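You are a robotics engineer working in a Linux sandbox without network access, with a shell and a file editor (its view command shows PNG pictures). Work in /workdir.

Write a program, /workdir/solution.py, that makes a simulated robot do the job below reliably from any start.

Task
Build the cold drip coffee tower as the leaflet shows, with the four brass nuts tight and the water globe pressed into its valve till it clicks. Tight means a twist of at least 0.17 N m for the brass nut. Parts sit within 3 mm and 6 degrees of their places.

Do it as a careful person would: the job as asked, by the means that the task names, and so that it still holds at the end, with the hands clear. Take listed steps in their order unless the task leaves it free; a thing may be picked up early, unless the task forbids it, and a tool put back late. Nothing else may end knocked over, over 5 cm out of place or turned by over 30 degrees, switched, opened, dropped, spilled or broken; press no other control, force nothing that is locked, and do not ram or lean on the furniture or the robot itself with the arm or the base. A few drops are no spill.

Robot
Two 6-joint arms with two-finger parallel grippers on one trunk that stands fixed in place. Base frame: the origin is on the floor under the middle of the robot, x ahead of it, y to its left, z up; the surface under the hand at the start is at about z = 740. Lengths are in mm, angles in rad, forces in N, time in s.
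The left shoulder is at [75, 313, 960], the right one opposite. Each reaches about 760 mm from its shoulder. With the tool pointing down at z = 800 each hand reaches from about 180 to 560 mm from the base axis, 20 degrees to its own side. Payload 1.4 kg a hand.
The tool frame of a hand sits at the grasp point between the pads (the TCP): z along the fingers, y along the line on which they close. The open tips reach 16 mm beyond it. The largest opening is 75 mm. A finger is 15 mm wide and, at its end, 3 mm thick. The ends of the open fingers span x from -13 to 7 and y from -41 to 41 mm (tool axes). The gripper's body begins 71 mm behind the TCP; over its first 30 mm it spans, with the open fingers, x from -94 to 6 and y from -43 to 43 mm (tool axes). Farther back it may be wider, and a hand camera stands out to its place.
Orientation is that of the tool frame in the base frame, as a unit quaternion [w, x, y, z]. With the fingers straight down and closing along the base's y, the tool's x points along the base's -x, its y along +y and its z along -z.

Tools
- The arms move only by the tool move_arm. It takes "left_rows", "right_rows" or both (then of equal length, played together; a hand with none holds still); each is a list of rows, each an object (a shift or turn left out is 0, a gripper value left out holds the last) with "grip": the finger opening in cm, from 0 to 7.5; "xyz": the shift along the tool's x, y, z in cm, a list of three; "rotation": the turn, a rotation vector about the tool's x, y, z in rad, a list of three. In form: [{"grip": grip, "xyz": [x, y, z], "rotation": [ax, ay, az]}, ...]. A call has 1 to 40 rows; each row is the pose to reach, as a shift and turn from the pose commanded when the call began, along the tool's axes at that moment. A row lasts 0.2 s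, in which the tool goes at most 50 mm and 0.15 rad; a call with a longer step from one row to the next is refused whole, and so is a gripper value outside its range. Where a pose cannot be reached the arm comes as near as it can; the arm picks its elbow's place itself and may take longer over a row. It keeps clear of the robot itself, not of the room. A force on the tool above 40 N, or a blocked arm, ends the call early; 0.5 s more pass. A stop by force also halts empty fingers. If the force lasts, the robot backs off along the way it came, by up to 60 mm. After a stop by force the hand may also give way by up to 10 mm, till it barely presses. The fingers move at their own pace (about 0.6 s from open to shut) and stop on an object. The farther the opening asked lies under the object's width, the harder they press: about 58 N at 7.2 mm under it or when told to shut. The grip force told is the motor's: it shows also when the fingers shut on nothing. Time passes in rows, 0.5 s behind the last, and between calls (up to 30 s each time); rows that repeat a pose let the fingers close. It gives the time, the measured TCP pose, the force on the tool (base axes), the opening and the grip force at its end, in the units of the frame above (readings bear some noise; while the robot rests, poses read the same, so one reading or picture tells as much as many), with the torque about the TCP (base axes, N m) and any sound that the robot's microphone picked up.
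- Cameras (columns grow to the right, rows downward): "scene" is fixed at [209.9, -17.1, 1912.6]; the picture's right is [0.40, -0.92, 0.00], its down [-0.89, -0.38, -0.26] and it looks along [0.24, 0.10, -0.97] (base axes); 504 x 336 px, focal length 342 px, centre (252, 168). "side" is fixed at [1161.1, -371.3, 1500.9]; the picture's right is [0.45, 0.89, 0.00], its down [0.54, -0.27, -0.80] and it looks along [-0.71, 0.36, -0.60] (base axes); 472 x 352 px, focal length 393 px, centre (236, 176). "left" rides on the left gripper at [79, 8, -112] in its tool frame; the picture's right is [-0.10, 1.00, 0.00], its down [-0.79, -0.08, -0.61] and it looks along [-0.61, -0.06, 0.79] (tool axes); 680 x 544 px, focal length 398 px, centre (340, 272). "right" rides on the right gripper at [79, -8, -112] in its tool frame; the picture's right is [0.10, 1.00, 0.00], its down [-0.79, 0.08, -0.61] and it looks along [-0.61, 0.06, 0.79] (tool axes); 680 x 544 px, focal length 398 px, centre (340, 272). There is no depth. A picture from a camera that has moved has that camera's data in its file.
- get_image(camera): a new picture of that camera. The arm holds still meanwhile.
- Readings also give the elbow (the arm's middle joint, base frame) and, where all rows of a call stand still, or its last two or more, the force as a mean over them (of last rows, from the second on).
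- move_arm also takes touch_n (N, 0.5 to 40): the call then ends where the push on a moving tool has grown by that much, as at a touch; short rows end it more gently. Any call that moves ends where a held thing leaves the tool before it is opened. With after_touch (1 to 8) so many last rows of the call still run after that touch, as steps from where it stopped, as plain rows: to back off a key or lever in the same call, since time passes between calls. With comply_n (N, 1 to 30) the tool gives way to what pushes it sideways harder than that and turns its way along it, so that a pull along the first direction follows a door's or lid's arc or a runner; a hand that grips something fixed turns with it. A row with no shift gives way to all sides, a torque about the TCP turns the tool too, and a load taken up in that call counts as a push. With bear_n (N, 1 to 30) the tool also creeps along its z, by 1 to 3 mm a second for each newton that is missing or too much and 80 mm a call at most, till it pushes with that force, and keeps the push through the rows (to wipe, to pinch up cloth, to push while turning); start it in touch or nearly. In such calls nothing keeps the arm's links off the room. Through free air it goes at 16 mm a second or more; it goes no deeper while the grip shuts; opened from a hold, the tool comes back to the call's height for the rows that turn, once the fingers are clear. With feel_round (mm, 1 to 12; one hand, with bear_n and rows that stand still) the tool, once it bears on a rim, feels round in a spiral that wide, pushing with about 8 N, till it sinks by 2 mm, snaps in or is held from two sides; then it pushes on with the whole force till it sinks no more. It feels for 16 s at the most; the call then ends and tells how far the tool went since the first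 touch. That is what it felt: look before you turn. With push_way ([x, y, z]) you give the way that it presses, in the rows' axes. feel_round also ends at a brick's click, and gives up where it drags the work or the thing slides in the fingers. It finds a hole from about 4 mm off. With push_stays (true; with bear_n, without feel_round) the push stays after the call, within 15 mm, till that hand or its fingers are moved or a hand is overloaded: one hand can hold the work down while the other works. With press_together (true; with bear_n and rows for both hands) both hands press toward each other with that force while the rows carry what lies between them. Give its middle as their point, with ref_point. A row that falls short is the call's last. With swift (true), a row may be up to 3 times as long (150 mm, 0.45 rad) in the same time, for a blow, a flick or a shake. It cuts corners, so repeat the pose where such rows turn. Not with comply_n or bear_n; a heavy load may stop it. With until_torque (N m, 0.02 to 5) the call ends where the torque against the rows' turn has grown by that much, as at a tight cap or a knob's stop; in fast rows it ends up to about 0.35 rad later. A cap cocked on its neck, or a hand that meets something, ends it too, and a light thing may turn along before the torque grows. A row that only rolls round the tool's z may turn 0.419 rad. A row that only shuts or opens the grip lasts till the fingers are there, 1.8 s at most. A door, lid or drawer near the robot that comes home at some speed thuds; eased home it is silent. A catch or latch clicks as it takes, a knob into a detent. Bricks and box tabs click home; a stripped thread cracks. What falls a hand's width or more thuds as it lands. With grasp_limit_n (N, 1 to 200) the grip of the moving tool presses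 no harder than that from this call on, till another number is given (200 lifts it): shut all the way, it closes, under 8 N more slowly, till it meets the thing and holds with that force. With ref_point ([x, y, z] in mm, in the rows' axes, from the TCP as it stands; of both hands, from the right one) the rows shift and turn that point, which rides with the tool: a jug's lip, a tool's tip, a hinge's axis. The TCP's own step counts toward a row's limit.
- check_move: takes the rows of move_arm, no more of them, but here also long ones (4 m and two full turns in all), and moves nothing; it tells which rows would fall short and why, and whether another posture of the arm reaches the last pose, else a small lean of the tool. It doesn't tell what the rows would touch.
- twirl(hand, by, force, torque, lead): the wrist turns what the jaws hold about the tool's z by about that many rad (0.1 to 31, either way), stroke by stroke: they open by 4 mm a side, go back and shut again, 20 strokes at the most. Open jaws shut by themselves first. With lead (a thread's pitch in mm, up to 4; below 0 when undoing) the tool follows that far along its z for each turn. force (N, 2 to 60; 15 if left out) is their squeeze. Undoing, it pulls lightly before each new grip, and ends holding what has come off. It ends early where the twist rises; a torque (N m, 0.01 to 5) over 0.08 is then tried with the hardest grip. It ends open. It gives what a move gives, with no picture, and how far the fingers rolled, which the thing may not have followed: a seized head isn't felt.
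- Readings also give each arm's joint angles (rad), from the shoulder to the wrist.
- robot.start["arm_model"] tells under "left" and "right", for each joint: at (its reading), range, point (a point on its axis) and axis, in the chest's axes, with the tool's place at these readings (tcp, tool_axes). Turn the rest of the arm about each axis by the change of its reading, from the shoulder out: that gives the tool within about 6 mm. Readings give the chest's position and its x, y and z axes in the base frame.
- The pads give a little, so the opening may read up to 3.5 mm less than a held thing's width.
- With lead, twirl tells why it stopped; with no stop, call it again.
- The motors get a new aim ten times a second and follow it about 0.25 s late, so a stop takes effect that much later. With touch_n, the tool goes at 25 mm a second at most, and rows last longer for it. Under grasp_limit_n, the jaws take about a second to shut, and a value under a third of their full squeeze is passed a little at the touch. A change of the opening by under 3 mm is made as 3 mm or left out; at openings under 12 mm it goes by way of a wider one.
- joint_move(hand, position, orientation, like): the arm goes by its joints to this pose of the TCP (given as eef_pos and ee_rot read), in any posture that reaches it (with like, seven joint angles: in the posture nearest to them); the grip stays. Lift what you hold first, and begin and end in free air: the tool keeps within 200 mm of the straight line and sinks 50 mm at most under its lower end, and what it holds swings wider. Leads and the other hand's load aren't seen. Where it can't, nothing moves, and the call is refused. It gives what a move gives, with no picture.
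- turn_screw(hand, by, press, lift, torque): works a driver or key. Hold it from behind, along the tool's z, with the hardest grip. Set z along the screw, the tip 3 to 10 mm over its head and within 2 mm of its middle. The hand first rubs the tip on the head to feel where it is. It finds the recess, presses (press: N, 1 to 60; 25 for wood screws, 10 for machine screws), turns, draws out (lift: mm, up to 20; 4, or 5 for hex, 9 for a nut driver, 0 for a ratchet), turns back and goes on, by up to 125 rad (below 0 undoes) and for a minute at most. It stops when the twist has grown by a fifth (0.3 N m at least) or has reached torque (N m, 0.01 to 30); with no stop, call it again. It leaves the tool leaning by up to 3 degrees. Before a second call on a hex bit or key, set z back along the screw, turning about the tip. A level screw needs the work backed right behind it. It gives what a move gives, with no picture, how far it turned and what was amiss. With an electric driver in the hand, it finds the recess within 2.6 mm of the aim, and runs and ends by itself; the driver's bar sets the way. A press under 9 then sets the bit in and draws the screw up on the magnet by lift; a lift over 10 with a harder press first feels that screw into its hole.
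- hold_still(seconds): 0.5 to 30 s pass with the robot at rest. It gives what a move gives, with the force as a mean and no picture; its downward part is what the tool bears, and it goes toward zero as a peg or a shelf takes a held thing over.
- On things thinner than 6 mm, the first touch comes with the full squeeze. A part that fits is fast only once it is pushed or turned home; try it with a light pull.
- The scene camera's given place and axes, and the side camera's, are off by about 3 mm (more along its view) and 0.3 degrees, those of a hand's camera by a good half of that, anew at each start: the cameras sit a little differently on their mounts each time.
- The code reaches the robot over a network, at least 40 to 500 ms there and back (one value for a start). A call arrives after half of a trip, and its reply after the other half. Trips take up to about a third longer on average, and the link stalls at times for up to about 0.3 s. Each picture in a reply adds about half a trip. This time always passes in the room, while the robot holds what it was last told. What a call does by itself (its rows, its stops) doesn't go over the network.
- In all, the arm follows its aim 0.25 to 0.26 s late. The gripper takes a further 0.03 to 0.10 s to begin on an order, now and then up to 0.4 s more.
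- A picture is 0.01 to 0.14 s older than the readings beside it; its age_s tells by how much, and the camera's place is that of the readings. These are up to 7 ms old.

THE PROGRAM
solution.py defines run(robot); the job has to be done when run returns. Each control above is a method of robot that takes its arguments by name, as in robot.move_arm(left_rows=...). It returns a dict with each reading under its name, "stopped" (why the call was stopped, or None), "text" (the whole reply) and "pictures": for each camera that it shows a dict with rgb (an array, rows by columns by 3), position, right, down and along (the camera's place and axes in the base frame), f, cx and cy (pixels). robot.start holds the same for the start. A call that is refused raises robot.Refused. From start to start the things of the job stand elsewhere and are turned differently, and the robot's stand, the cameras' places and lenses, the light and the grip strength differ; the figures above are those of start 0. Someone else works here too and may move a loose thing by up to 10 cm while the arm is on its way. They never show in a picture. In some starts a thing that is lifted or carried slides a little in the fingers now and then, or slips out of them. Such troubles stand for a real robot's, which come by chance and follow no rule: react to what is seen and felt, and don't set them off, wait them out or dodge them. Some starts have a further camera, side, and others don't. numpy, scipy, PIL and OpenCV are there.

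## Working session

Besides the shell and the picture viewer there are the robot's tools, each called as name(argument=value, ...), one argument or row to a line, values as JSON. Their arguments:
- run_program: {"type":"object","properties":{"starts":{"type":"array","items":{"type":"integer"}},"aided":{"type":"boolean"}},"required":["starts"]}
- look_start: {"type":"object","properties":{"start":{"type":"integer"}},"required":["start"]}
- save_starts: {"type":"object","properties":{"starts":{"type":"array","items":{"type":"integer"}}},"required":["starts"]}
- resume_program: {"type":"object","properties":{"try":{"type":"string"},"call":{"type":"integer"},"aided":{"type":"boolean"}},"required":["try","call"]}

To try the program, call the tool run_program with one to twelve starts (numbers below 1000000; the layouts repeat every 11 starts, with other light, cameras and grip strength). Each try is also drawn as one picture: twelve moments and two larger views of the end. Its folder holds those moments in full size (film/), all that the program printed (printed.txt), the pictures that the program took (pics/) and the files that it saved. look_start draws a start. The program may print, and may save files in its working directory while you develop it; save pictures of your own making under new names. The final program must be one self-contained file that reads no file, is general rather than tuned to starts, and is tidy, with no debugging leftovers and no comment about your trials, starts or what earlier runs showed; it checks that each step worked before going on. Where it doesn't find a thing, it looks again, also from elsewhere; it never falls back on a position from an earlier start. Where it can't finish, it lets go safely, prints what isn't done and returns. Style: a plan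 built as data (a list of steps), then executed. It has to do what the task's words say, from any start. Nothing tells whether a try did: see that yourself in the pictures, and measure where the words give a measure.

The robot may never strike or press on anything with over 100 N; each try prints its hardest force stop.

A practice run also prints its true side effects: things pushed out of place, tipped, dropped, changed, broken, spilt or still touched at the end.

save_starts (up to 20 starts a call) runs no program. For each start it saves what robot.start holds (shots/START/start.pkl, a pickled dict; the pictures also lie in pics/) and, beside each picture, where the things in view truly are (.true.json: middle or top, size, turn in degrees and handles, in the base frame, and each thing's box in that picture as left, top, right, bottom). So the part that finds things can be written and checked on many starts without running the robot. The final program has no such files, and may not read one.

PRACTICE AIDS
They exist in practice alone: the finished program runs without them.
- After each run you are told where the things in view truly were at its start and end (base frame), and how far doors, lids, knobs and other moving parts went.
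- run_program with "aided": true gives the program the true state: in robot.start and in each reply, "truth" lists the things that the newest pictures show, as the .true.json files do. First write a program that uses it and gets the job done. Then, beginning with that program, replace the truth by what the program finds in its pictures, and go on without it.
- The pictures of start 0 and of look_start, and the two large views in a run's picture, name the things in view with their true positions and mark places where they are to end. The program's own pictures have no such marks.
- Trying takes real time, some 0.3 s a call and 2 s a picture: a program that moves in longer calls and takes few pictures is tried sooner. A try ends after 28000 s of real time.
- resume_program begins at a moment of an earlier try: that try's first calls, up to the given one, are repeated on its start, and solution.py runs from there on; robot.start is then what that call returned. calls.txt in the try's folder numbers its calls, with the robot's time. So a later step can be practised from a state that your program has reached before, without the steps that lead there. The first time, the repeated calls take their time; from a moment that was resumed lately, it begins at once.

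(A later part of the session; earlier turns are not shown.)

```bash
cd /workdir; cat src/i_hand.py
```

```text
# ------------------------------------------------------------------- picking up and putting down

def headroom(part, W, grip):
    """How far a hand must rise from its grip on a part at a pose, be it to clear the part or to unseat it."""
    return max(apply(W, part.shape.skin())[:, 2].max() - (W @ grip)[2, 3] + 20, part.kind.entry + 14)


def strain(arm, T, lift, opening, obstacles, bound=np.inf):
    """How hard it is for a hand to come straight down to a pose; infinite where it can't, or beyond the bound."""
    qs, rooms = zip(*(arm.model.solve(shifted(T, height * UP)) for height in (4, lift / 2, lift)))
    cost = 0.08 / max(min(rooms), 1e-3) + 0.4 * (qs[0][4] - np.pi / 2) ** 2 + 0.15 * qs[0][5] ** 2
    if min(rooms) < 0.07 or cost > bound:
        return np.inf
    fingers = arm.clearance(qs[:2], obstacles, opening, which=np.s_[4:]).min()
    rest = arm.clearance(qs, obstacles, which=np.s_[1:4]).min()
    return cost + max(3 / fingers - 0.6, 0) + max(8 / rest - 0.3, 0) if fingers > 2 and rest > 5 else np.inf


def easiest(arm, part, W, grip, opening, obstacles, setting=False):
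    """The least strain of a grip on a part at a pose, and the like turn of the part that has it.

    The valve may, at a cost, be set down with its knob in a wrong direction. For pressing, the wrist should give little.
    """
    period, lift = part.shape.period, headroom(part, W, grip)
    angles = np.arange(0, 2 * np.pi - 1e-3, np.pi / 12 if not period or setting and part.name == "valve" else period)
    tools = {angle: W @ at(0, 0, 0, angle) @ grip for angle in angles}
    best, solutions = (np.inf, 0), {angle: inverse(arm.side, T) for angle, T in tools.items() if abs(T[2, 1]) < 0.45}
    for angle in sorted(solutions, key=lambda angle: -solutions[angle][1]):
        (q, room), T = solutions[angle], tools[angle]
        if room > 0:
            extra = 5 * abs(T[2, 1]) + (4 + 3 * abs(wrap(angle))) * (part.name == "valve" and angle > 0)
            extra += np.abs(arm.give(q, TIPS, 120 * UP)).max() if setting and part.kind.snaps else 0
            best = min(best, (extra + strain(arm, T, lift, opening, obstacles, best[0] - extra), angle))
    return best[0], at(0, 0, 0, best[1])


@dataclass
class Grip:
    """An arm's hold on a part, with the tool's pose in the part's frame and the turn with which the part is set down."""
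    cost: float = np.inf
    arm: Arm = None
    hold: Hold = None
    T: np.ndarray = None
    turn: np.ndarray = None


def choose_grip(world, part, start, seat):
    """The grip that best suits a part both at its start and at its seat."""
    obstacles, best = world.obstacles(but=[part]), Grip()
    for hold, arm in itertools.product(part.kind.holds, world.arms.values()):
        for tilt in hold.tilts:
            T, turns = hand_pose(hold.point, hold.heading, np.radians(tilt)) @ at(*-hold.tip), []
            cost = hold.cost + 0.005 * abs(tilt) + 0.4 * sum(old.arm is arm and np.allclose(old.T[2], T[2]) for old in part.tried)
            for W, setting in ((start, False), (seat, True)):
                more, turn = easiest(arm, part, W, T, hold.opening, obstacles, setting) if cost < best.cost else (np.inf, None)
                cost, turns = cost + more, turns + [turn]
            best = Grip(cost, arm, hold, turns[0] @ T, turns[1]) if cost < best.cost else best
    return best


def pick(world, part, grip):
    arm, hold, T = grip.arm, grip.hold, grip.T
    lift = headroom(part, part.pose(), T)
    note("fit", part.name, arm.side, grip.cost, np.degrees(np.arccos(-T[2, 2])), T[:3, 3], hold.width, np.degrees(lean_of(part.pose())))
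    part.tried.append(grip)
    arm.travel(shifted(part.pose() @ T, lift * UP), grip=hold.opening)
    part.loosen(NUDGED)
    if part not in world.look(arm.side, part):
        raise part.missed()
    arm.line(shifted(part.pose() @ T, 18 * UP), step=7)
    world.look(arm.side, part)
    arm.line(part.pose() @ T, step=4)
    miss = log(inv(part.pose() @ T) @ arm.pose())
    note("pick miss", miss[:3], np.degrees(miss[3:]))
    if np.linalg.norm(miss[:3]) > 1.2:
        arm.settle(part.pose() @ T, TIPS, 1.0)
    arm.grip(0)
    miss = log(inv(part.pose() @ T) @ arm.pose())
    note("closed", arm.opening, miss[:3], np.degrees(miss[3:]))
    if not -hold.slack < arm.opening - hold.width < 3:
        arm.grip(hold.opening)
        arm.rise(lift)
        raise part.missed()
    T, part.home = T @ exp(miss * (1, 0, 1, 0, 1, 0)), (part.carrier, part.T)
    part.put(arm.model, inv(T), IN_HAND, T)
    arm.held, arm.hold = part, hold
    arm.rise(min(lift, part.kind.entry + 26), step=4)
    note("lifted", arm.opening, arm.force)


def slides(arm, share):
    """Guesses at the held part's pose: as it was, slid down by up to a share of its size, or askew."""
    part = arm.held
    if part.name == "shelf":
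        # A shelf is held off its middle, so it tips as it slides.
        side = np.sign(inv(part.T)[1, 3])
        poses = [part.T @ pose(rx(side * a), (0, side * 60, 0)) @ at(0, -side * 60, 0) for a in np.arange(0, 1.1 * share, 0.05)]
    else:
        most = share * np.ptp(part.shape.skin(), axis=0).max()
        poses = [shifted(part.T, -way * arm.pose()[2, :3]) for way in (0, -4, *np.arange(4, most, 4))]
    return [(-0.05 * (k > 0), arm.model, T, SLID) for k, T in enumerate(poses)] + [(-0.05, arm.model, part.T, 0.75 * ASKEW)]


def watch(world, arm, guides):
    """Looks at the held part with its own hand's camera and, if parts guide it, with the other's too. Returns what is seen."""
    part, cameras = arm.held, [arm.side] + [world.other(arm).side] * bool(guides)
    seen = [found for camera in cameras for found in world.look(camera, *guides)]
    part.loosen(0.3 * IN_HAND, inv(part.T))
    for share in (0.2, 0.5):
        guesses, scores = slides(arm, share), world.scores(cameras, part)
        for camera in cameras:
            guesses = [(*guess[:3], SLID) for guess in world.likeliest(camera, part, guesses, 0)[:5]]
        score, *guess = guesses[0]
        if score > max(sum(scores) + 0.05 * len(cameras), part.kind.least * len(cameras) * (0.75 + share / 2)):
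            change = log(inv(part.T) @ guess[1])  # dbg
            note("SLID", part.name, share, np.round(scores, 2), score, change[:3], np.degrees(change[3:]), arm.opening)
            part.put(*guess)
        if world.make_out(cameras, part):
            return seen + [part]
    return seen


def placed(support, seat):
    return support.pose() @ seat if support else seat


class Approach:
    """Brings the part that an arm holds to a seat on a support (None: in the room)."""

    def __init__(self, world, arm, support, seat):
        self.world, self.arm, self.support, self.seat, self.part, self.kind = world, arm, support, seat, arm.held, arm.held.kind
        skin = self.part.shape.skin()
        self.foot, self.radius = skin[:, 2].min() * UP, 45 + np.linalg.norm(skin[:, :2], axis=1).max()
        self.mouth = apply(placed(support, seat), self.foot + self.kind.entry * UP)
        self.guides = [other for other in world.parts if support and other.root() is support.root()
                       and cdist([self.mouth], other.points()).min() < self.radius - 25]

    def goal(self, height=0.0):
        """The tool's pose with the part so high over its seat."""
        T = placed(self.support, self.seat) @ inv(self.part.T)
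        return shifted(T, height * UP - self.kind.lead * min(height / self.kind.entry, 1) * unit(T[:3, 2] * (1, 1, 0)))

    def miss(self, height=0.0):
        """How far the part's foot is from where it should be at that height."""
        foot = apply(self.part.T, self.foot)
        return apply(self.arm.pose(), foot) - apply(self.goal(height), foot)

    def orient(self):
        """Chooses the easiest of the like ways in which the part fits. Returns whether there is any."""
        cost, turn = easiest(self.arm, self.part, placed(self.support, self.seat), inv(self.part.T),
                             self.arm.hold.opening, self.world.obstacles(but=[self.part]), True)
        if self.part.name == "valve":
            self.seat = self.seat @ turn
        else:
            self.part.turn_about(self.part.pose() @ inv(turn))
        self.part.bound = self.support, self.seat
        return cost < np.inf

    def align(self):
        """Holds the part just over the place where it enters."""
        world, arm, part, above = self.world, self.arm, self.part, self.kind.entry + 5
        arm.travel(self.goal(min(headroom(part, placed(self.support, self.seat), inv(part.T)), self.kind.entry + 26)))
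        if self.guides:
            face(world, world.other(arm), [[part], self.guides], self.mouth, self.radius, solids(arm.pieces(arm.reach(self.goal()))))
        seen = watch(world, arm, self.guides)
        if self.guides and not any(other.root() is self.support.root() for other in seen):
            raise self.support.root().missed()
        arm.line(self.goal(above), step=4)
        arm.settle(self.goal(above), apply(part.T, self.foot))
        for _ in range(3 if self.guides else 0):
            if part not in watch(world, arm, self.guides):
                arm.rise(25, step=4)
                raise Trouble(f"the {part.name} can't be made out in the hand")
            off = np.linalg.norm(self.miss(above) * (1, 1, 0.4))
            note("aligned", self.miss(above))
            if off > 1:
                arm.settle(self.goal(above), apply(part.T, self.foot))
            if off < 2.5:
                break

    def lower(self):
        """Lowers the part, first just into its seat and then home, rocking it where it sticks. Returns how far it stays above."""
        arm, kind = self.arm, self.kind
        for height, enough in [(kind.entry - 6, 3)] * (kind.entry > 10) + [(0, 1.2)]:
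            arm.line(self.goal(height), step=2.5)
            for force in kind.push * np.array([0.5, 1, 1, 1.5, 1.5]):
                before = self.miss(height)[2]
                note("gap", self.miss(height), height, arm.force)
                if height and before < enough:
                    break
                arm.shake(self.goal(height + max(before - 2, 0)), -force * UP)
                if self.miss(height)[2] < enough or (force >= kind.push and self.miss(height)[2] > before - 0.4):
                    break
            if self.miss(height)[2] > 4:
                break
        gap = self.miss()[2]
        note("gap", self.miss(), "end", arm.force)
        arm.send([arm.holding(arm.q)] * 2)
        return min(gap, self.miss()[2])

    def release(self):
        arm, part = self.arm, self.part
        part.put(self.support, self.seat, SEATED if self.support else ON_TABLE / 4)
        arm.held = None
        arm.grip(arm.hold.opening)
        arm.rise(part.points()[:, 2].max() - arm.pose()[2, 3] + 20, step=6)


def press(arm):
    """Pushes the held part straight down and eases off again, harder each time. Returns whether it clicked."""
    q = arm.q
    start = arm.pose()  # dbg
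    for force in range(16, 45, 4):
        ramp = np.linspace(arm.holding(q), arm.holding(q, -force * UP), force // 4 + 2)
        reply = arm.send([*ramp, ramp[-1], ramp[-1], *ramp[::-1]])
        note("press", force, arm.force, arm.torque, (arm.pose() - start)[:3, 3], np.degrees(log(inv(start) @ arm.pose())[3:]), arm.opening, reply.get("heard"), arm.give(q, TIPS, -force * UP))
        if reply["stopped"]:
            arm.synchronise()
            arm.follow([q])
        if any(sound in reply.get("heard", "") for sound in ("snap", "click")):
            return True
    return False


def seated(part, support, seat):
    miss = log(inv(seat) @ part.T)
    return part.carrier is support and np.linalg.norm(miss[:3]) < 3 and np.linalg.norm(miss[3:]) < 0.09


def place(world, arm, support, seat):
    """Sets the held part into its seat, lets go, and looks whether it is there."""
    way, part, kind = Approach(world, arm, support, seat), arm.held, arm.held.kind
    if not way.orient():
        put_back(world, arm)
        raise Trouble(f"the {part.name} can't be set in as it is held")
    way.align()
    slack = min(3, 0.65 * kind.entry)
    home = -2.5 < way.lower() < slack
    if not home:
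        part.loosen(SLID)
        watch(world, arm, way.guides)
        note("not home?", way.miss())
        home = -3 < way.miss()[2] < slack and apart(way.miss(), 0 * UP) < 4
    if not home or kind.snaps and not press(arm):
        arm.rise(kind.entry + 10 - min(way.miss()[2], kind.entry), step=4)
        raise Trouble(f"the {part.name} does not go home")
    part.fitted = kind.snaps
    way.release()
    part.loosen(2.5 * SEATED * (1, 1, 2, 1, 1, 1))
    cameras = arm.side, world.other(arm).side
    for camera in cameras:
        world.look(camera, but=part)
    if not world.make_out(cameras, part):
        raise part.missed()
    miss = log(inv(seat) @ part.T)  # dbg
    note("placed", part.name, miss[:3], np.degrees(miss[3:]))


def put_down(world, arm, carrier, T):
    """Lets go of the held part at a place where it does not have to fit exactly."""
    way = Approach(world, arm, carrier, T)
    note("put down")
    way.orient()
    way.align()
    way.lower()
    way.part.doubted = True
    way.release()


def free_spots(world, part, lane):
    """Bare spots of the table with room for a part, clear of the lane and apart from each other: the nearest ones."""
    world.park()
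    world.picture("scene")
    camera, xs, ys = world.cameras["scene"].pose(), np.arange(world.edge + 50, 560, 10), np.arange(-540, 540, 10.0)
    bare = cv2.blur(world.views["scene"].colour_map("table", camera, xs, ys, TABLE), (7, 7)) > 0.6
    spots = np.array([(xs[i], ys[j], TABLE) for i, j in np.argwhere(bare)])
    size, chosen = max(np.ptp(part.shape.skin(), axis=0).max() / 2, 40), []
    room = clearances(spots[:, None] + lathe(size, 5, size / 2, 5, n=12), world.obstacles(but=[part, world.table]) + lane)
    for spot in sorted(spots[room > 15], key=functools.partial(apart, part.middle())):
        chosen += [spot] * all(apart(spot, other) > 20 + 15 * len(chosen) for other in chosen)
    return chosen[:7]


def put_back(world, arm):
    """Puts the held part down where it was taken from or, if something else is there now, on a free spot."""
    part, (carrier, T) = arm.held, arm.held.home
    if not carrier and clearances(apply(T, part.shape.skin())[None], world.obstacles(but=[part, world.table]))[0] < 0:
        T = shifted(T, (free_spots(world, part, [])[0] - T[:3, 3]) * (1, 1, 0))
    put_down(world, arm, carrier, T)


def snatch(world, part):
    """The easiest grip on a fallen part from any side at all, with the jaws far apart."""
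    W, obstacles, best = part.pose(), world.obstacles(), Grip()
    sides = box(np.arange(24) * np.pi / 12, (0.1, 0.35, 0.6, 0.85), (52, 75))
    for point, arm in itertools.product({hold.point for hold in part.kind.holds}, world.arms.values()):
        for heading, tilt, opening in sides:
            T = hand_pose(apply(W, point), heading, tilt) @ at(*-TIPS)
            T = shifted(T, max(TABLE + 7 - apply(W, point)[2], 0) * UP)
            cost = 3 * abs(T[:3, 1] @ W[:3, 2]) + 0.5 * sum(np.allclose(old.T, inv(W) @ T, 0.2, 0.2) for old in part.tried)
            cost += strain(arm, T, headroom(part, W, inv(W) @ T), opening, obstacles, best.cost - cost)
            if cost < best.cost:
                best = Grip(cost, arm, Hold(point, TIPS, opening - 8, (), play=4, slack=opening - 12), inv(W) @ T, np.eye(4))
    return best


def nudge(world, part):
    """Pushes a part that no grip reaches some way into the open, with the shut fingers."""
    points, middle, choices = part.points(), part.middle(), []
    obstacles, others, things = (world.obstacles(but=but) for but in ([], [part], [part, world.table]))
    for way in circle(1, 0, 24):
        room = clearances(np.array([points + far * way for far in (0, 20, 40, 60)]), things)
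        if room.min() > min(room[0], 5) - 3 and room[-1] > room[0] and middle[0] + 60 * way[0] > world.edge + 50:
            behind = middle + way * (np.min((points - middle) @ way) - 14) + ((points[:, 2].min() - middle[2]) / 2 + 4) * UP
            for arm, heading, tilt in itertools.product(world.arms.values(), np.arange(12) * np.pi / 6, (0.1, 0.45, 0.8)):
                T = hand_pose(behind, heading, tilt) @ at(*-TIPS)
                cost = strain(arm, T, 60, 0, obstacles)
                if cost < np.inf:
                    cost += strain(arm, shifted(T, 75 * way), 60, 0, others) - room[-1] / 10 + way[0] * (middle[0] - SITE[0]) / 100
                    choices.append((cost, arm, T, way))
    cost, arm, T, way = min(choices, key=lambda choice: choice[0], default=[np.inf] * 4)
    if cost == np.inf:
        raise Trouble(f"the {part.name} is out of reach")
    note("nudge", part.name, arm.side, cost, way, T[:3, 2])
    arm.travel(shifted(T, 60 * UP), grip=0)
    world.look(arm.side)
    arm.line(T, step=4)
    for far in (25, 50, 75):
        arm.line(shifted(T, far * way), step=3)
        if apart(arm.pose()[:3, 3], T[:3, 3] + far * way) > 9:
            break
    arm.line(shifted(arm.pose(), -8 * way), shifted(arm.pose(), 60 * UP - 8 * way), step=6)
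    part.put(None, shifted(part.pose(), (far - 20) * way), FALLEN)
    refind(world, part)


def layings(world, part, spots):
    """Lists of ways to move a part to a spot, the most upright first: a grip, a place, and the poses for letting go and of rest."""
    kind, start = part.kind, part.pose()
    for lean in kind.lays:
        lay, rest = part.shape.lying(lean), part.shape.lying(max(rest for rest in kind.rests if rest <= lean))
        places = [at(*spot, yaw) for spot in spots for yaw in np.arange(4 if lean else 1) * np.pi / 2]
        grips = [choose_grip(world, part, start, T @ lay) for T in places]
        yield [(grip, T, T @ lay @ grip.turn, T @ rest @ grip.turn) for grip, T in zip(grips, places) if grip.arm]
    grip, obstacles = snatch(world, part), world.obstacles(but=[part])
    lay = inv(at(*part.middle()[:2], TABLE, np.arctan2(start[1, 2], start[0, 2]))) @ start
    places = [at(*spot, yaw) for spot in spots for yaw in np.arange(16) * np.pi / 8]
    yield [(grip, T, T @ lay, T @ lay) for T in places if grip.arm and strain(grip.arm, T @ lay @ grip.T, 45, 75, obstacles) < np.inf]


def set_aside(world, part, seat=None, lane=()):
    """Moves a part to a free spot, turning it as near to upright as one grip can, and handy for its seat."""
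    rng = np.random.default_rng(len(part.tried))

    def cost(way):
        grip, T, _, rest = way
        onward = 0 if seat is None else choose_grip(world, part, rest, seat).cost
        if onward == np.inf:
            onward = rng.uniform(20, 23) + min(choose_grip(world, part, rest, rest).cost, 10)
        return grip.cost + onward + apart(T[:3, 3], part.middle()) / 250

    ways = next(filter(None, layings(world, part, free_spots(world, part, list(lane)))), None)
    if not ways:
        return nudge(world, part)
    grip, T, lay, _ = min(ways, key=cost)
    note("aside", grip.arm.side, T[:3, 3], yaw_of(T), lean_of(lay), "snatch" * (grip.hold.tilts == ()))
    pick(world, part, grip)
    part.home = None, lay
    put_down(world, grip.arm, *part.home)
    if not confirm(world, part, rests(part, T)):
        raise part.missed()


def fetch(world, parts, seat):
    """Picks up the one of these parts that is easiest to bring to a seat, if need be by way of the table. Returns the arm."""
    for _ in range(5):
        parts = sorted(parts, key=lambda part: apart(part.middle(), seat[:3, 3]) + 300 * lean_of(part.pose()))
        grip, part = min(((choose_grip(world, part, part.pose(), seat), part) for part in parts[:2]), key=lambda choice: choice[0].cost)
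        if grip.cost < np.inf:
            pick(world, part, grip)
            return grip.arm
        set_aside(world, part, seat)
    raise Trouble(f"no grip takes the {part.name} to its place")


def fit(world, name, support, seat):
    """Brings a part into its seat on the support, going on from wherever a mishap has left it."""
    loose = [part for part in world.all(name) if not part.fitted]
    part = next((part for part in world.all(name) if part.carrier is support and np.linalg.norm((part.T - seat)[:3, 3]) < 40), None)
    if not (part and (part.fitted or seated(part, support, seat) and not part.kind.snaps)):
        arm = world.loaded_arm() or fetch(world, [part] if part else loose, support.pose() @ seat)
        part = arm.held
        place(world, arm, support, seat)
        if not (part.fitted or seated(part, support, seat)):
            raise Trouble(f"the {name} sits askew")
    part.fitted = True
    return part
```

```bash
cd /workdir; cat src/k_nuts.py src/z_plan.py; cat dev/g.sh dev/mis.sh; cat dev/common.py dev/x9.py
```

```text
# ---------------------------------------------------------------------------------- the nuts

PITCH, THREAD = 1.0, 6.4
CLEAR, LIGHT = 38.0, 20.5       # openings
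TIGHT, AIMED = 0.35, 0.45       # N m as read, which includes about 0.1 of the joints' friction


class Swing:
    """A hand that turns a nut. It can't point straight down on top of the tower, so it leans and swings about the nut."""

    def __init__(self, world, nut):
        """Chooses the arm and tilt that give the widest stroke."""
        self.nut, self.middle, choices = nut, 0.0, []
        obstacles, turns = world.obstacles(but=[nut]), np.arange(-1.5, 1.51, 0.05)
        for self.arm, self.tilt in itertools.product(world.arms.values(), np.radians((30, 37, 44, 51, 58))):
            for free, run in itertools.groupby(turns, lambda turn: self.free(turn, obstacles)):
                run = list(run)
                half = min((run[-1] - run[0]) / 2 - 0.03, 1.15)
                if free and half > 0.25:
                    choices.append((half - 0.6 * self.tilt, self.arm.side, self.tilt, np.mean(run), half))
        if not choices:
            raise Trouble("no hand can turn the nut")
        _, side, self.tilt, self.middle, self.half = max(choices)
        self.arm = world.arms[side]
        note("swing", side, np.degrees(self.tilt), self.middle, self.half)

    def pose(self, turn, lift=0.0):
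        point = apply(self.nut.pose(), (0, 0, 8.3 + lift))
        radial = np.arctan2(*(point - shoulder(self.arm.side))[1::-1])
        return hand_pose(point, radial + self.middle + turn, self.tilt) @ at(*-TIPS)

    def free(self, turn, obstacles):
        q, room = self.arm.model.solve(self.pose(turn, 3))
        return room > 0.07 and self.arm.clearance([q], obstacles, which=np.s_[1:4])[0] > 14

    def joints(self, turns):
        return [self.arm.reach(self.pose(turn)) for turn in turns]

    def go(self, turn):
        now = yaw_of(self.arm.pose() @ inv(self.pose(0)))
        self.arm.follow(self.joints(np.linspace(now, turn, int(abs(turn - now) / 0.12) + 4)[1:]))

    def run_down(self, count, lowest):
        """Makes so many strokes with a light grip, which slips, or walks off the nut, once that is home."""
        arm, nut = self.arm, self.nut
        self.go(self.half)
        commands, grips = [arm.command], [CLEAR]
        for _ in range(count):
            nut.T[2, 3] = max(nut.T[2, 3] - PITCH * self.half / np.pi, lowest)
            for way, rows, push, grip in ((1, 13, -UP, LIGHT), (-1, 10, 0 * UP, CLEAR)):
                qs = self.joints(way * self.half * np.cos(np.linspace(0, np.pi, rows)))
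                commands += commands[-1:] + arm.leading(qs[0], qs[1:], push)[:-1]
                grips += [grip] * rows
        stopped = arm.send(commands[1:] + commands[-1:], grip=grips[1:] + [CLEAR], swift=True)["stopped"]
        if stopped and "left the tool" not in stopped:
            raise Trouble("the hand was stopped at a nut")
        if stopped:
            arm.grip(CLEAR)
            self.go(self.half)

    def wrench(self):
        """Turns the nut with the full grip, a little at a time, if and as far as it resists. Returns the most that it took."""
        arm, twists = self.arm, [0.0]
        turns = np.arange(min(self.half, 0.6), -self.half, -0.05)
        self.go(turns[0])
        arm.shake(self.pose(turns[0]))
        arm.grip(0)
        for turn in turns[1:]:
            stopped = arm.send(arm.leading(arm.q, self.joints([turn]), twist=-1000 * max(twists[-1] - 0.1, 0)))["stopped"]
            twists.append((arm.torque - np.cross(arm.pose()[:3, :3] @ TIPS, arm.force) / 1000)[2])
            if stopped or twists[-1] > AIMED or len(twists) > 9 and max(twists[-4:]) < 0.19:
                break
        note("twists", np.array(twists), arm.force, arm.opening)
        if max(twists) > 0.25:
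            # The pillar has turned along in its holes; going back a little centres it again.
            arm.follow(self.joints(turn + np.array([0.05, 0.1, 0.15])))
        arm.grip(CLEAR)
        return max(twists)


def screw(world, name, pillar, seat):
    """Sets a nut on a pillar's stud and turns it till it is tight."""
    nut = fit(world, name, pillar, shifted(seat, THREAD * UP))
    swing, down, twist, tight = Swing(world, nut), seat[2, 3], 0.0, 0
    arm = swing.arm

    def thread_left():
        nut.put(pillar, at(0, 0, nut.T[2, 3]), [0.25, 0.25, 1.2, 0.004, 0.004, 0.01])
        if nut not in world.look(arm.side, nut):
            raise nut.missed()
        note("thread", nut.T[:3, 3])
        return nut.T[2, 3] - down

    world.other(arm).park()
    arm.travel(swing.pose(0, 25), grip=CLEAR)
    left = thread_left()
    arm.line(swing.pose(0), step=5)
    for _ in range(16):
        if twist < 0.28:
            swing.run_down(int(np.clip((left - 0.6) / PITCH * np.pi / swing.half, 3, 7)), down)
            left = thread_left()
        twist = swing.wrench() if left < 2 else 0.0
        tight += twist > TIGHT
        if twist > AIMED or tight > 1:
            swing.go(0)
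            arm.line(swing.pose(0, 28), step=8)
            return nut
    raise Trouble("a nut does not get tight")


# ---------------------------------------------------------------------------------- the plan
# A step is a label and a skill; for a part, also its kind, the label of what it sits on, and its seat there.

PLAN = [
    ("survey", survey),
    ("calibration", calibrate),
    ("base", bring_base),
    ("carafe", fit, "carafe", "base", at(0, 0, 24)),
    *[(f"dark pillar {k + 1}", fit, "dark pillar", "base", at(*CORNERS[k] + 24 * UP)) for k in (0, 2, 1, 3)],
    ("lower shelf", fit, "shelf", "base", at(0, 0, 144)),
    ("cup", fit, "cup", "lower shelf", at(0, 0, 12)),
    ("filter", fit, "filter", "cup", at(0, 0, 4)),
    *[(f"pale pillar {k}", fit, "pale pillar", f"dark pillar {k}", at(0, 0, 132)) for k in (1, 3, 2, 4)],
    ("upper shelf", fit, "shelf", "base", at(0, 0, 266)),
    *[(f"nut {k}", screw, "nut", f"pale pillar {k}", at(0, 0, 122)) for k in (1, 2, 3, 4)],
    ("valve", fit, "valve", "upper shelf", at(0, 0, 12, np.pi / 2)),
    ("globe", fit, "globe", "valve", at(0, 0, 26.5)),
    ("lid", fit, "lid", "globe", at(0, 0, 76.5)),
    ("hands clear", World.park),
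]
ATTEMPTS = 10


def recover(world, done):
    """Takes stock after a mishap, and brings the base back if it has been moved while it was bare."""
    take_stock(world)
    base = done.get("base")
    if base and "carafe" not in done and apart(base.middle(), base.home[1][:3, 3]) > 20:
        bring_base(world)


def carry_out(world, done, label, skill, name=None, support=None, seat=None):
    """Does a step; after a mishap it recovers and tries again. Returns whether the step is done."""
    for attempt in range(ATTEMPTS):
        try:
            if "survey" in done and attempt:
                recover(world, done)
            elif "survey" in done:
                glance(world)
            done[label] = skill(world, name, done[support], seat) if name else skill(world)
            keep(label, world, done)
            return True
        except Exception as trouble:
            print(f"{label}: {trouble}")
            world.mishaps += 1
            mishap(world)
    return False


def let_go(world):
    """Puts down what is held and takes the hands away."""
    for arm in world.arms.values():
            if arm.held:
                put_back(world, arm)
            arm.park()


def run(robot):
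    world, done = World(robot), {}
    if all(carry_out(world, done, *step) for step in PLAN):
        print("The tower is built.")
    else:
        let_go(world)
        print("Not done:", ", ".join(label for label, *_ in PLAN if label not in done))
#!/bin/bash
# g.sh run first last [all]: notes between two call numbers
awk -v a=$2 -v b=$3 -v all=$4 '/^\[[0-9]+ t/{split(substr($1,2),x," ");n=x[1]+0} n>=a&&n<=b&&(all||!/^      /)&&!/^  File|^    [^ ]|^Traceback|^(solution\.)?Trouble|^ *[~^]+$/' /workdir/runs/$1/out.txt | sed 's/  */ /g;s/\[ /[/g;s/ \]/]/g' | uniq | cut -c1-170
#!/bin/bash
for d in ../runs/$1_start*; do echo "== ${d##*start}: $(grep -E '^[a-z].*: ' $d/out.txt | uniq -c | tr '\n' ';' | sed 's/  */ /g' | cut -c1-420)"; done
import sys, pickle, time, traceback
np.set_printoptions(precision=2, suppress=True, linewidth=200)
class Tap:
    "counts and logs the robot's calls"
    def __init__(s, robot):
        s.r, s.start, s.Refused, s.log, s.n, s.clock = robot, robot.start, robot.Refused, [], 0, 0
    def __getattr__(s, name):
        def f(**k):
            s.n += 1
            r = getattr(s.r, name)(**k)
            s.clock = r.get('clock', s.clock)
            s.log.append((s.n, name, k, {a: b for a, b in r.items() if a != 'pictures'}))
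            return r
        return f
    def save(s):
        pickle.dump(s.log, open('log.pkl', 'wb'))
def true_things(robot):
    tr = {}
    for t in robot.start['truth']:
        if all(np.linalg.norm(np.subtract(t['centre'], u['centre'])) > 5 for u in tr.get(t['name'], [])):
            tr.setdefault(t['name'], []).append(t)
    return tr
def aim(side, target, dist, heading, tilt, uv=(340, 130)):
    T = hand_pose((0, 0, 0), heading, tilt); C = T @ mount(side)
    d = unit(C[:3, :3] @ [(uv[0] - 340) / 398.5, (uv[1] - 272) / 398.5, 1])
    return shifted(T, np.array(target) - d * dist - C[:3, 3])
SHOTS, CORN = [], {}
def note(*a): print(f'[{TAP.n} t{TAP.clock:.0f}]', *[round(float(x), 2) if isinstance(x, (float, np.floating)) else x for x in a])
def report(view, camera, body, fit, screens):
    ok = fit is not None and fit.score >= body.kind.least and fit.surprise <= 40
    exp0 = inv(camera.pose()) @ body.pose()
    d = camera.pose()[:3, :3] @ (fit.X[:3, 3] - exp0[:3, 3]) if fit else None
    print(f'      {camera.name} {body.name}', 'ok' if ok else 'NO', f'{fit.score:.2f} s{fit.surprise:.0f} n{len(fit.points)} d{d.round(1)}' if fit else '')
    X = fit.X if fit else exp0; e = view.visible(body.shape, X, screens)
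    SHOTS.append(dict(n=TAP.n, cam=camera.name, name=body.name, ok=ok, X=X, exp=exp0, C=camera.pose(), score=fit.score if fit else 0, px=view.trace(e, X)[0].astype(np.float32), screens=[(CORN.setdefault(id(s), s.hull.points[s.hull.vertices].astype(np.float32)), T) for s, T in screens], cast=view.cast))
def guarded(f):
    def run(robot):
        global TAP
        out = sys.stdout; sys.stdout = open('out.txt', 'w', buffering=1); TAP = tap = Tap(robot); t = time.time()
        try: f(tap)
        except Exception as e: traceback.print_exc(file=sys.stdout); print(repr(e), file=out)
        tap.save(); pickle.dump(SHOTS, open('shots.pkl', 'wb')); print('calls', tap.n, 'clock', tap.clock, 'real', round(time.time() - t), file=out); sys.stdout = out
    return run
class Keep(pickle.Pickler):
    def persistent_id(s, o):
        if isinstance(o, type) and globals().get(o.__name__) is o and o.__module__ == Tap.__module__: return ('cls', o.__name__)
        if isinstance(o, Tap): return ('robot',)
        if isinstance(o, View): return ('view', cv2.imencode('.png', o.rgb if o.rgb.shape[1] < 600 else o.rgb * 0)[1].tobytes(), o.f, *map(float, o.centre + .5), o.place.tolist(), float(o.cast))
        for n, k in KINDS.items():
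            if o is k: return ('kind', n)
            if o is k.shape: return ('shape', n)
class Load(pickle.Unpickler):
    def persistent_load(s, p):
        if p[0] == 'view': return View(dict(zip(('right', 'down', 'along', 'position'), np.array(p[5])[:3].T), rgb=cv2.imdecode(np.frombuffer(p[1], np.uint8), 1), f=p[2], cx=p[3], cy=p[4]), type('E', (), dict(cast=p[6])))
        return {'cls': lambda: globals()[p[1]], 'robot': lambda: TAP, 'kind': lambda: KINDS[p[1]], 'shape': lambda: KINDS[p[1]].shape}[p[0]]()
def keep(label, *state):
    Keep(open(f'state_{TAP.n}_{label.replace(" ", "_")}.pkl', 'wb')).dump((TAP.n, state))
def load(path):
    TAP.n, state = Load(open(path, 'rb')).load(); return state
def mishap(world):
    traceback.print_exc(limit=-4, file=sys.stdout); keep('mishap', world, {})
    for c in world.cameras:
        r = TAP.get_image(camera=c)
    note('MISHAP')
_run = run
@guarded
def run(robot): _run(robot)
```

```bash
cd /workdir/dev; grep -n -E "^[a-z].*: |Error|File" ../runs/029_start56/out.txt | cut -c1-250 | head -40; bash g.sh 029_start56 0 9999 | tail -50
```

```text
13:calibration: the shelf is not where it should be
15:  File "solution.py", line 2208, in carry_out
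18:  File "solution.py", line 1470, in glance
107:calibration: the shelf is nowhere to be seen
109:  File "solution.py", line 2206, in carry_out
112:  File "solution.py", line 2195, in recover
115:  File "solution.py", line 1485, in take_stock
118:  File "solution.py", line 1460, in refind
1456:cup: the cup slipped from the fingers
1458:  File "solution.py", line 1111, in travel
1461:  File "solution.py", line 1128, in ride
1464:  File "solution.py", line 1079, in follow
1466:  File "solution.py", line 1046, in send
1612:cup: OpenCV(4.12.0) /io/opencv/modules/imgproc/src/imgwarp.cpp:1703: error: (-215:Assertion failed) !_map1.empty() in function 'remap'
1615:  File "solution.py", line 1803, in free_spots
1618:  File "solution.py", line 664, in colour_map
1621:  File "solution.py", line 661, in likeness
1624:  File "solution.py", line 581, in colours
1627:cv2.error: OpenCV(4.12.0) /io/opencv/modules/imgproc/src/imgwarp.cpp:1703: error: (-215:Assertion failed) !_map1.empty() in function 'remap'
1666:cup: OpenCV(4.12.0) /io/opencv/modules/imgproc/src/imgwarp.cpp:1703: error: (-215:Assertion failed) !_map1.empty() in function 'remap'
1669:  File "solution.py", line 1803, in free_spots
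1672:  File "solution.py", line 664, in colour_map
1675:  File "solution.py", line 661, in likeness
1678:  File "solution.py", line 581, in colours
1681:cv2.error: OpenCV(4.12.0) /io/opencv/modules/imgproc/src/imgwarp.cpp:1703: error: (-215:Assertion failed) !_map1.empty() in function 'remap'
1708:cup: OpenCV(4.12.0) /io/opencv/modules/imgproc/src/imgwarp.cpp:1703: error: (-215:Assertion failed) !_map1.empty() in function 'remap'
1711:  File "solution.py", line 1803, in free_spots
1714:  File "solution.py", line 664, in colour_map
1717:  File "solution.py", line 661, in likeness
1720:  File "solution.py", line 581, in colours
1723:cv2.error: OpenCV(4.12.0) /io/opencv/modules/imgproc/src/imgwarp.cpp:1703: error: (-215:Assertion failed) !_map1.empty() in function 'remap'
1754:cup: OpenCV(4.12.0) /io/opencv/modules/imgproc/src/imgwarp.cpp:1703: error: (-215:Assertion failed) !_map1.empty() in function 'remap'
1757:  File "solution.py", line 1803, in free_spots
1760:  File "solution.py", line 664, in colour_map
1763:  File "solution.py", line 661, in likeness
1766:  File "solution.py", line 581, in colours
1769:cv2.error: OpenCV(4.12.0) /io/opencv/modules/imgproc/src/imgwarp.cpp:1703: error: (-215:Assertion failed) !_map1.empty() in function 'remap'
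1795:cup: OpenCV(4.12.0) /io/opencv/modules/imgproc/src/imgwarp.cpp:1703: error: (-215:Assertion failed) !_map1.empty() in function 'remap'
1798:  File "solution.py", line 1803, in free_spots
1801:  File "solution.py", line 664, in colour_map
[507 t1172] confirm shelf [572.5 290. 746.] 0.0 [-0.0, -0.25]
[511 t1180] confirm shelf [560.61 216.64 746.11] 0.02 [1.57, 1.57, 1.34]
cup: OpenCV(4.12.0) /io/opencv/modules/imgproc/src/imgwarp.cpp:1703: error: (-215:Assertion failed) !_map1.empty() in function 'remap'

cv2.error: OpenCV(4.12.0) /io/opencv/modules/imgproc/src/imgwarp.cpp:1703: error: (-215:Assertion failed) !_map1.empty() in function 'remap'

[517 t1187] MISHAP
[523 t1198] confirm shelf [572.5 290. 746.] 0.0 [-0.0, -0.25]
[526 t1204] confirm shelf [560.59 216.58 746.14] 0.03 [1.57, 1.57, 1.33]
cup: OpenCV(4.12.0) /io/opencv/modules/imgproc/src/imgwarp.cpp:1703: error: (-215:Assertion failed) !_map1.empty() in function 'remap'

cv2.error: OpenCV(4.12.0) /io/opencv/modules/imgproc/src/imgwarp.cpp:1703: error: (-215:Assertion failed) !_map1.empty() in function 'remap'

[532 t1210] MISHAP
[538 t1220] confirm shelf [572.5 290. 746.] 0.0 [-0.0, -0.25]
[541 t1226] confirm shelf [560.53 216.19 746.15] 0.06 [1.6, 1.59, 1.35]
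cup: OpenCV(4.12.0) /io/opencv/modules/imgproc/src/imgwarp.cpp:1703: error: (-215:Assertion failed) !_map1.empty() in function 'remap'

cv2.error: OpenCV(4.12.0) /io/opencv/modules/imgproc/src/imgwarp.cpp:1703: error: (-215:Assertion failed) !_map1.empty() in function 'remap'

[547 t1234] MISHAP
[553 t1245] confirm shelf [572.5 290. 746.] 0.0 [-0.0, -0.25]
[556 t1251] confirm shelf [560.55 215.97 746.15] 0.07 [1.51, 1.51, 1.25]
cup: OpenCV(4.12.0) /io/opencv/modules/imgproc/src/imgwarp.cpp:1703: error: (-215:Assertion failed) !_map1.empty() in function 'remap'

cv2.error: OpenCV(4.12.0) /io/opencv/modules/imgproc/src/imgwarp.cpp:1703: error: (-215:Assertion failed) !_map1.empty() in function 'remap'

[562 t1258] MISHAP
[568 t1268] confirm shelf [580. 287.5 746.] 0.0 [-0.0, -0.25]
[572 t1276] confirm shelf [560.59 216.56 746.16] 0.1 [1.61, 1.6, 1.15]
cup: OpenCV(4.12.0) /io/opencv/modules/imgproc/src/imgwarp.cpp:1703: error: (-215:Assertion failed) !_map1.empty() in function 'remap'

cv2.error: OpenCV(4.12.0) /io/opencv/modules/imgproc/src/imgwarp.cpp:1703: error: (-215:Assertion failed) !_map1.empty() in function 'remap'

[578 t1282] MISHAP
[584 t1292] confirm shelf [572.5 290. 746.] 0.0 [-0.0, -0.25]
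[587 t1298] confirm shelf [560.61 216.46 746.19] 0.08 [1.56, 1.55, 1.2]
cup: OpenCV(4.12.0) /io/opencv/modules/imgproc/src/imgwarp.cpp:1703: error: (-215:Assertion failed) !_map1.empty() in function 'remap'

cv2.error: OpenCV(4.12.0) /io/opencv/modules/imgproc/src/imgwarp.cpp:1703: error: (-215:Assertion failed) !_map1.empty() in function 'remap'

[593 t1305] MISHAP
[599 t1318] confirm shelf [572.5 290. 746.] 0.0 [-0.0, -0.25]
[603 t1326] confirm shelf [560.67 216.15 746.2] 0.08 [1.52, 1.51, 1.27]
cup: OpenCV(4.12.0) /io/opencv/modules/imgproc/src/imgwarp.cpp:1703: error: (-215:Assertion failed) !_map1.empty() in function 'remap'

cv2.error: OpenCV(4.12.0) /io/opencv/modules/imgproc/src/imgwarp.cpp:1703: error: (-215:Assertion failed) !_map1.empty() in function 'remap'

[609 t1333] MISHAP
Not done: cup, filter, pale pillar 1, pale pillar 3, pale pillar 2, pale pillar 4, upper shelf, nut 1, nut 2, nut 3, nut 4, valve, globe, lid, hands clear
```

```bash
cd /workdir/dev; bash g.sh 029_start57 0 9999 | grep -n -E "base|drag|slip|nut|swing|thread|twist|MISHAP" | cut -c1-150 | head -70
```

```text
3:[27 t62] fit nut left 0.37 16.0 [-1.34 0.36 19.79] 24 0.0
11:[50 t121] confirm nut [336.64 -87.29 748.24] 0.0 [1.32, 0.87, 0.83, 0.37]
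13:[53 t136] fit nut right 0.33 23.0 [-2.01 -2.01 19.53] 24 0.0
20:[74 t184] confirm nut [356.85 -158.89 748.23] 0.0 [1.5, 0.87, -0.12, -0.12]
22:[76 t188] fit nut right 0.34 23.0 [-2.01 -2.01 19.53] 24 0.0
29:[101 t246] confirm nut [365.61 -229.94 748.22] 0.0 [1.45, 1.02, 1.01, 0.81]
30:[102 t246] drag left 1.07 44.0 [63.73 -56.3 33.48] [510.92 -1.5] -100.35
32:[112 t268] slip 5.96 10.9 [-0.31 1.38 1.42] [560.12 26.2] -78.05
33:[114 t271] slip 7.54 10.9 [-0.24 1.26 1.49] [553.35 23.19] -82.97
34:[116 t273] slip 8.69 10.9 [-0.31 0.4 1.29] [545.94 20.88] -87.51
35:[118 t275] slip 10.0 10.9 [-0.26 0.14 1.28] [538.47 16.79] -91.78
36:[120 t277] slip 11.08 10.9 [-0.19 0.11 1.37] [529.58 12.3] -95.24
37:[122 t279] slip 11.07 11.0 [-0.02 0.07 1.45] [515.97 6.56] -98.18
38:[124 t281] slip 10.46 11.0 [0.09 -0.13 1.38] [505.42 -0.43] -98.43
39:[127 t285] base at [506.89 3.3 739.94] -98.87
40:[128 t285] drag left 0.91 30.0 [-81.3 -49.69 35.19] [414.35 18.92] -56.4
42:[139 t309] slip 5.07 10.9 [-0.29 0.84 1.92] [498.06 0.96] -91.94
43:[141 t311] slip 5.54 10.9 [-0.4 0.84 1.88] [489.67 -0.52] -84.84
44:[143 t314] slip 6.2 10.9 [-0.73 0.86 1.99] [480.55 -1.47] -77.8
45:[145 t316] slip 6.79 10.9 [-0.55 0.98 1.79] [470.82 -0.76] -71.35
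46:[147 t318] slip 7.69 10.9 [-0.91 1.03 1.77] [459.69 0.51] -65.16
47:[149 t321] slip 8.62 10.9 [-0.94 1.07 1.8] [448.48 2.58] -60.66
49:[151 t322] slip 10.92 10.9 [-0.6 0.87 1.74] [443.1 4.01] -58.98
51:[153 t324] slip 14.0 10.9 [-0.72 0.88 1.78] [443.25 4.04] -58.96
53:[155 t325] slip 14.0 10.9 [-0.77 0.86 1.8] [443.23 4.04] -58.97
55:[157 t326] slip 14.0 10.9 [-0.82 0.83 1.83] [443.26 4.04] -58.99
56:base: the base is not where it should be
57:<run_path>.Trouble: the base is not where it should be
58:[165 t330] MISHAP
59:[173 t358] confirm base [444.49 5.02 751.75] 0.04 [1.43, 1.21]
177:[556 t1188] fit nut right 0.65 44.0 [-4.88 -4.88 17.72] 24 0.0
181:[568 t1226] SLID nut 0.2 [0.45 0.49] 1.16 [-0.43 -3.31 0.11] [-0.25 -0.15 -0.02] 22.7
185:[579 t1240] placed nut [-0.21 0.21 0.74] [-0.14 -0.27 0.05]
186:[579 t1240] swing right 51.0 0.0 0.82
187:[582 t1249] thread [-0.03 0.01 129.45]
188:[590 t1294] thread [0.07 0.09 127.57]
189:[597 t1336] thread [0.11 0.12 125.67]
190:nut 1: the nut is not where it should be
191:<run_path>.Trouble: the nut is not where it should be
192:[608 t1377] MISHAP
193:[617 t1402] confirm base [444.24 4.76 751.24] 0.12 [1.18, 1.06, 0.96]
194:[621 t1412] confirm nut [519.37 -31.67 1027.61] 1.02 [1.34]
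195:[621 t1412] swing right 51.0 0.03 0.85
196:[624 t1423] thread [0.02 0.01 124.]
197:nut 1: the nut is not where it should be
198:<run_path>.Trouble: the nut is not where it should be
199:[634 t1456] MISHAP
200:nut 1: a place is beyond the right arm
202:[639 t1458] MISHAP
203:nut 1: a place is beyond the right arm
205:[644 t1460] MISHAP
206:nut 1: a place is beyond the right arm
208:[649 t1462] MISHAP
209:nut 1: a place is beyond the right arm
211:[654 t1464] MISHAP
212:nut 1: a place is beyond the right arm
214:[659 t1466] MISHAP
215:nut 1: a place is beyond the right arm
217:[664 t1468] MISHAP
218:nut 1: a place is beyond the right arm
220:[669 t1470] MISHAP
221:nut 1: a place is beyond the right arm
223:[674 t1472] MISHAP
224:Not done: nut 1, nut 2, nut 3, nut 4, valve, globe, lid, hands clear
```

```bash
cd /workdir/dev; bash g.sh 029_start58 0 9999 | grep -n -E "base|drag|slip|nut|swing|thread|twist|MISHAP|placed" | cut -c1-150 | head -90
```

```text
3:[27 t63] fit nut right 0.33 16.0 [-0.98 -0.98 19.79] 24 0.0
10:[52 t123] confirm nut [335.09 -130.73 748.25] 0.0 [1.56, 0.99, 0.77, 0.32]
12:[54 t128] fit nut left 0.33 16.0 [-1.34 0.36 19.79] 24 0.0
19:[78 t183] confirm nut [335.46 130.1 748.24] 0.0 [1.65, 1.12, 1.06, 1.05]
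21:[80 t189] fit nut left 0.38 37.0 [-3.98 3.98 18.49] 24 0.0
29:[105 t252] confirm nut [343.98 -199.2 748.25] 0.0 [1.48, 0.9, 0.41, 0.4]
31:[109 t269] fit nut left 0.49 16.0 [-1.39 0. 19.79] 24 0.0
38:[134 t332] confirm nut [474.26 401.13 748.24] 0.0 [1.58, 1.05, 0.77, 0.35]
39:[135 t332] drag right 2.37 44.0 [-63.73 -56.3 33.48] [420.48 12.31] -41.04
41:[147 t360] slip 5.26 10.8 [-0.37 -0.55 -0.17] [551.29 30.49] -108.73
42:[149 t363] slip 5.52 10.8 [-0.45 -0.5 -0.06] [543.38 26.85] -100.85
43:[151 t366] slip 5.71 10.8 [-0.43 -0.39 0.03] [535.36 23.43] -93.53
44:[153 t368] slip 5.85 10.8 [-0.42 -0.23 0.08] [526.68 19.59] -85.94
45:[155 t371] slip 6.09 10.8 [-0.47 -0.2 0.08] [517.73 16.68] -78.29
46:[157 t373] slip 6.72 10.8 [-0.43 -0.08 0.14] [508.21 13.6] -71.3
47:[159 t376] slip 7.42 10.8 [-0.57 0.1 0.15] [498.46 11.76] -65.07
48:[161 t378] slip 8.15 10.8 [-0.74 0.19 0.1] [487.02 9.89] -58.88
49:[163 t381] slip 8.95 10.8 [-0.83 0.21 0.13] [475.36 8.66] -53.79
50:[165 t383] slip 9.59 10.8 [-0.88 0.2 0.24] [462.77 6.98] -49.98
51:[167 t386] slip 9.2 11.0 [-0.68 0.5 0.57] [441.37 2.74] -46.97
52:[169 t388] slip 9.93 10.8 [-0.95 0.42 0.6] [425.29 1.85] -46.47
53:[172 t392] base at [425.87 -0.51 739.98] -46.38
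61:[200 t447] placed carafe [0.1 -0.52 0.16] [0.07 0.03 0.03]
70:[230 t513] placed dark pillar [-0.05 0.49 0.38] [-0.06 0.04 0.37]
79:[258 t567] placed dark pillar [0.2 0.24 0.55] [-0.06 0.07 0.46]
88:[287 t637] placed dark pillar [0.51 0.13 0.35] [-0.02 0.07 0.06]
97:[312 t684] placed dark pillar [-0.52 0.08 0.49] [-0. 0.08 0.46]
106:[343 t748] placed shelf [0.25 0.76 0.8] [-0.03 -0.06 -0.03]
115:[376 t822] placed cup [-0.23 -0.25 -0.29] [-0.05 0. 0.01]
125:[403 t873] placed filter [-0.14 0.05 -0.17] [0.43 0.09 -0.06]
134:[434 t943] placed pale pillar [-0.1 -0.01 0.06] [-0.06 -0.23 -0.26]
143:[461 t993] placed pale pillar [-0.22 -0.11 0.22] [-0.22 -0.1 -0.2]
152:[494 t1069] placed pale pillar [-0.2 0.33 0.39] [-0.1 -0.15 -0.07]
161:[523 t1125] placed pale pillar [0.27 -0.01 -0.08] [0.08 -0.27 0.14]
170:[547 t1171] placed shelf [-0.19 0.4 0.27] [0.03 -0.05 -0.13]
171:[548 t1171] fit nut right 0.57 44.0 [-4.88 -4.88 17.72] 24 0.0
180:nut 1: the nut does not go home
181:<run_path>.Trouble: the nut does not go home
182:[579 t1237] MISHAP
183:[586 t1253] SLID nut 0.2 [0.5 0.46] 1.17 [0.04 -1.47 -0.97] [-1.06 -1.49 0.07] 22.2
184:[590 t1258] SLID nut 0.2 [0.52 0.39] 1.16 [-0.91 -0.01 -1.27] [0.36 0.12 0.] 22.2
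188:[600 t1275] placed nut [-0.31 1.12 -0.01] [-0.07 -0.05 -0.04]
189:[600 t1275] swing right 44.0 0.0 0.67
190:[603 t1284] thread [0. 0.03 128.85]
191:nut 1: the nut is not where it should be
192:<run_path>.Trouble: the nut is not where it should be
193:[615 t1328] MISHAP
194:nut 1: a place is beyond the right arm
196:[620 t1330] MISHAP
197:nut 1: a place is beyond the right arm
199:[625 t1332] MISHAP
200:nut 1: a place is beyond the right arm
202:[630 t1334] MISHAP
203:nut 1: a place is beyond the right arm
205:[635 t1336] MISHAP
206:nut 1: a place is beyond the right arm
208:[640 t1338] MISHAP
209:nut 1: a place is beyond the right arm
211:[645 t1340] MISHAP
212:nut 1: a place is beyond the right arm
214:[650 t1342] MISHAP
215:nut 1: a place is beyond the right arm
217:[655 t1344] MISHAP
218:Not done: nut 1, nut 2, nut 3, nut 4, valve, globe, lid, hands clear
```

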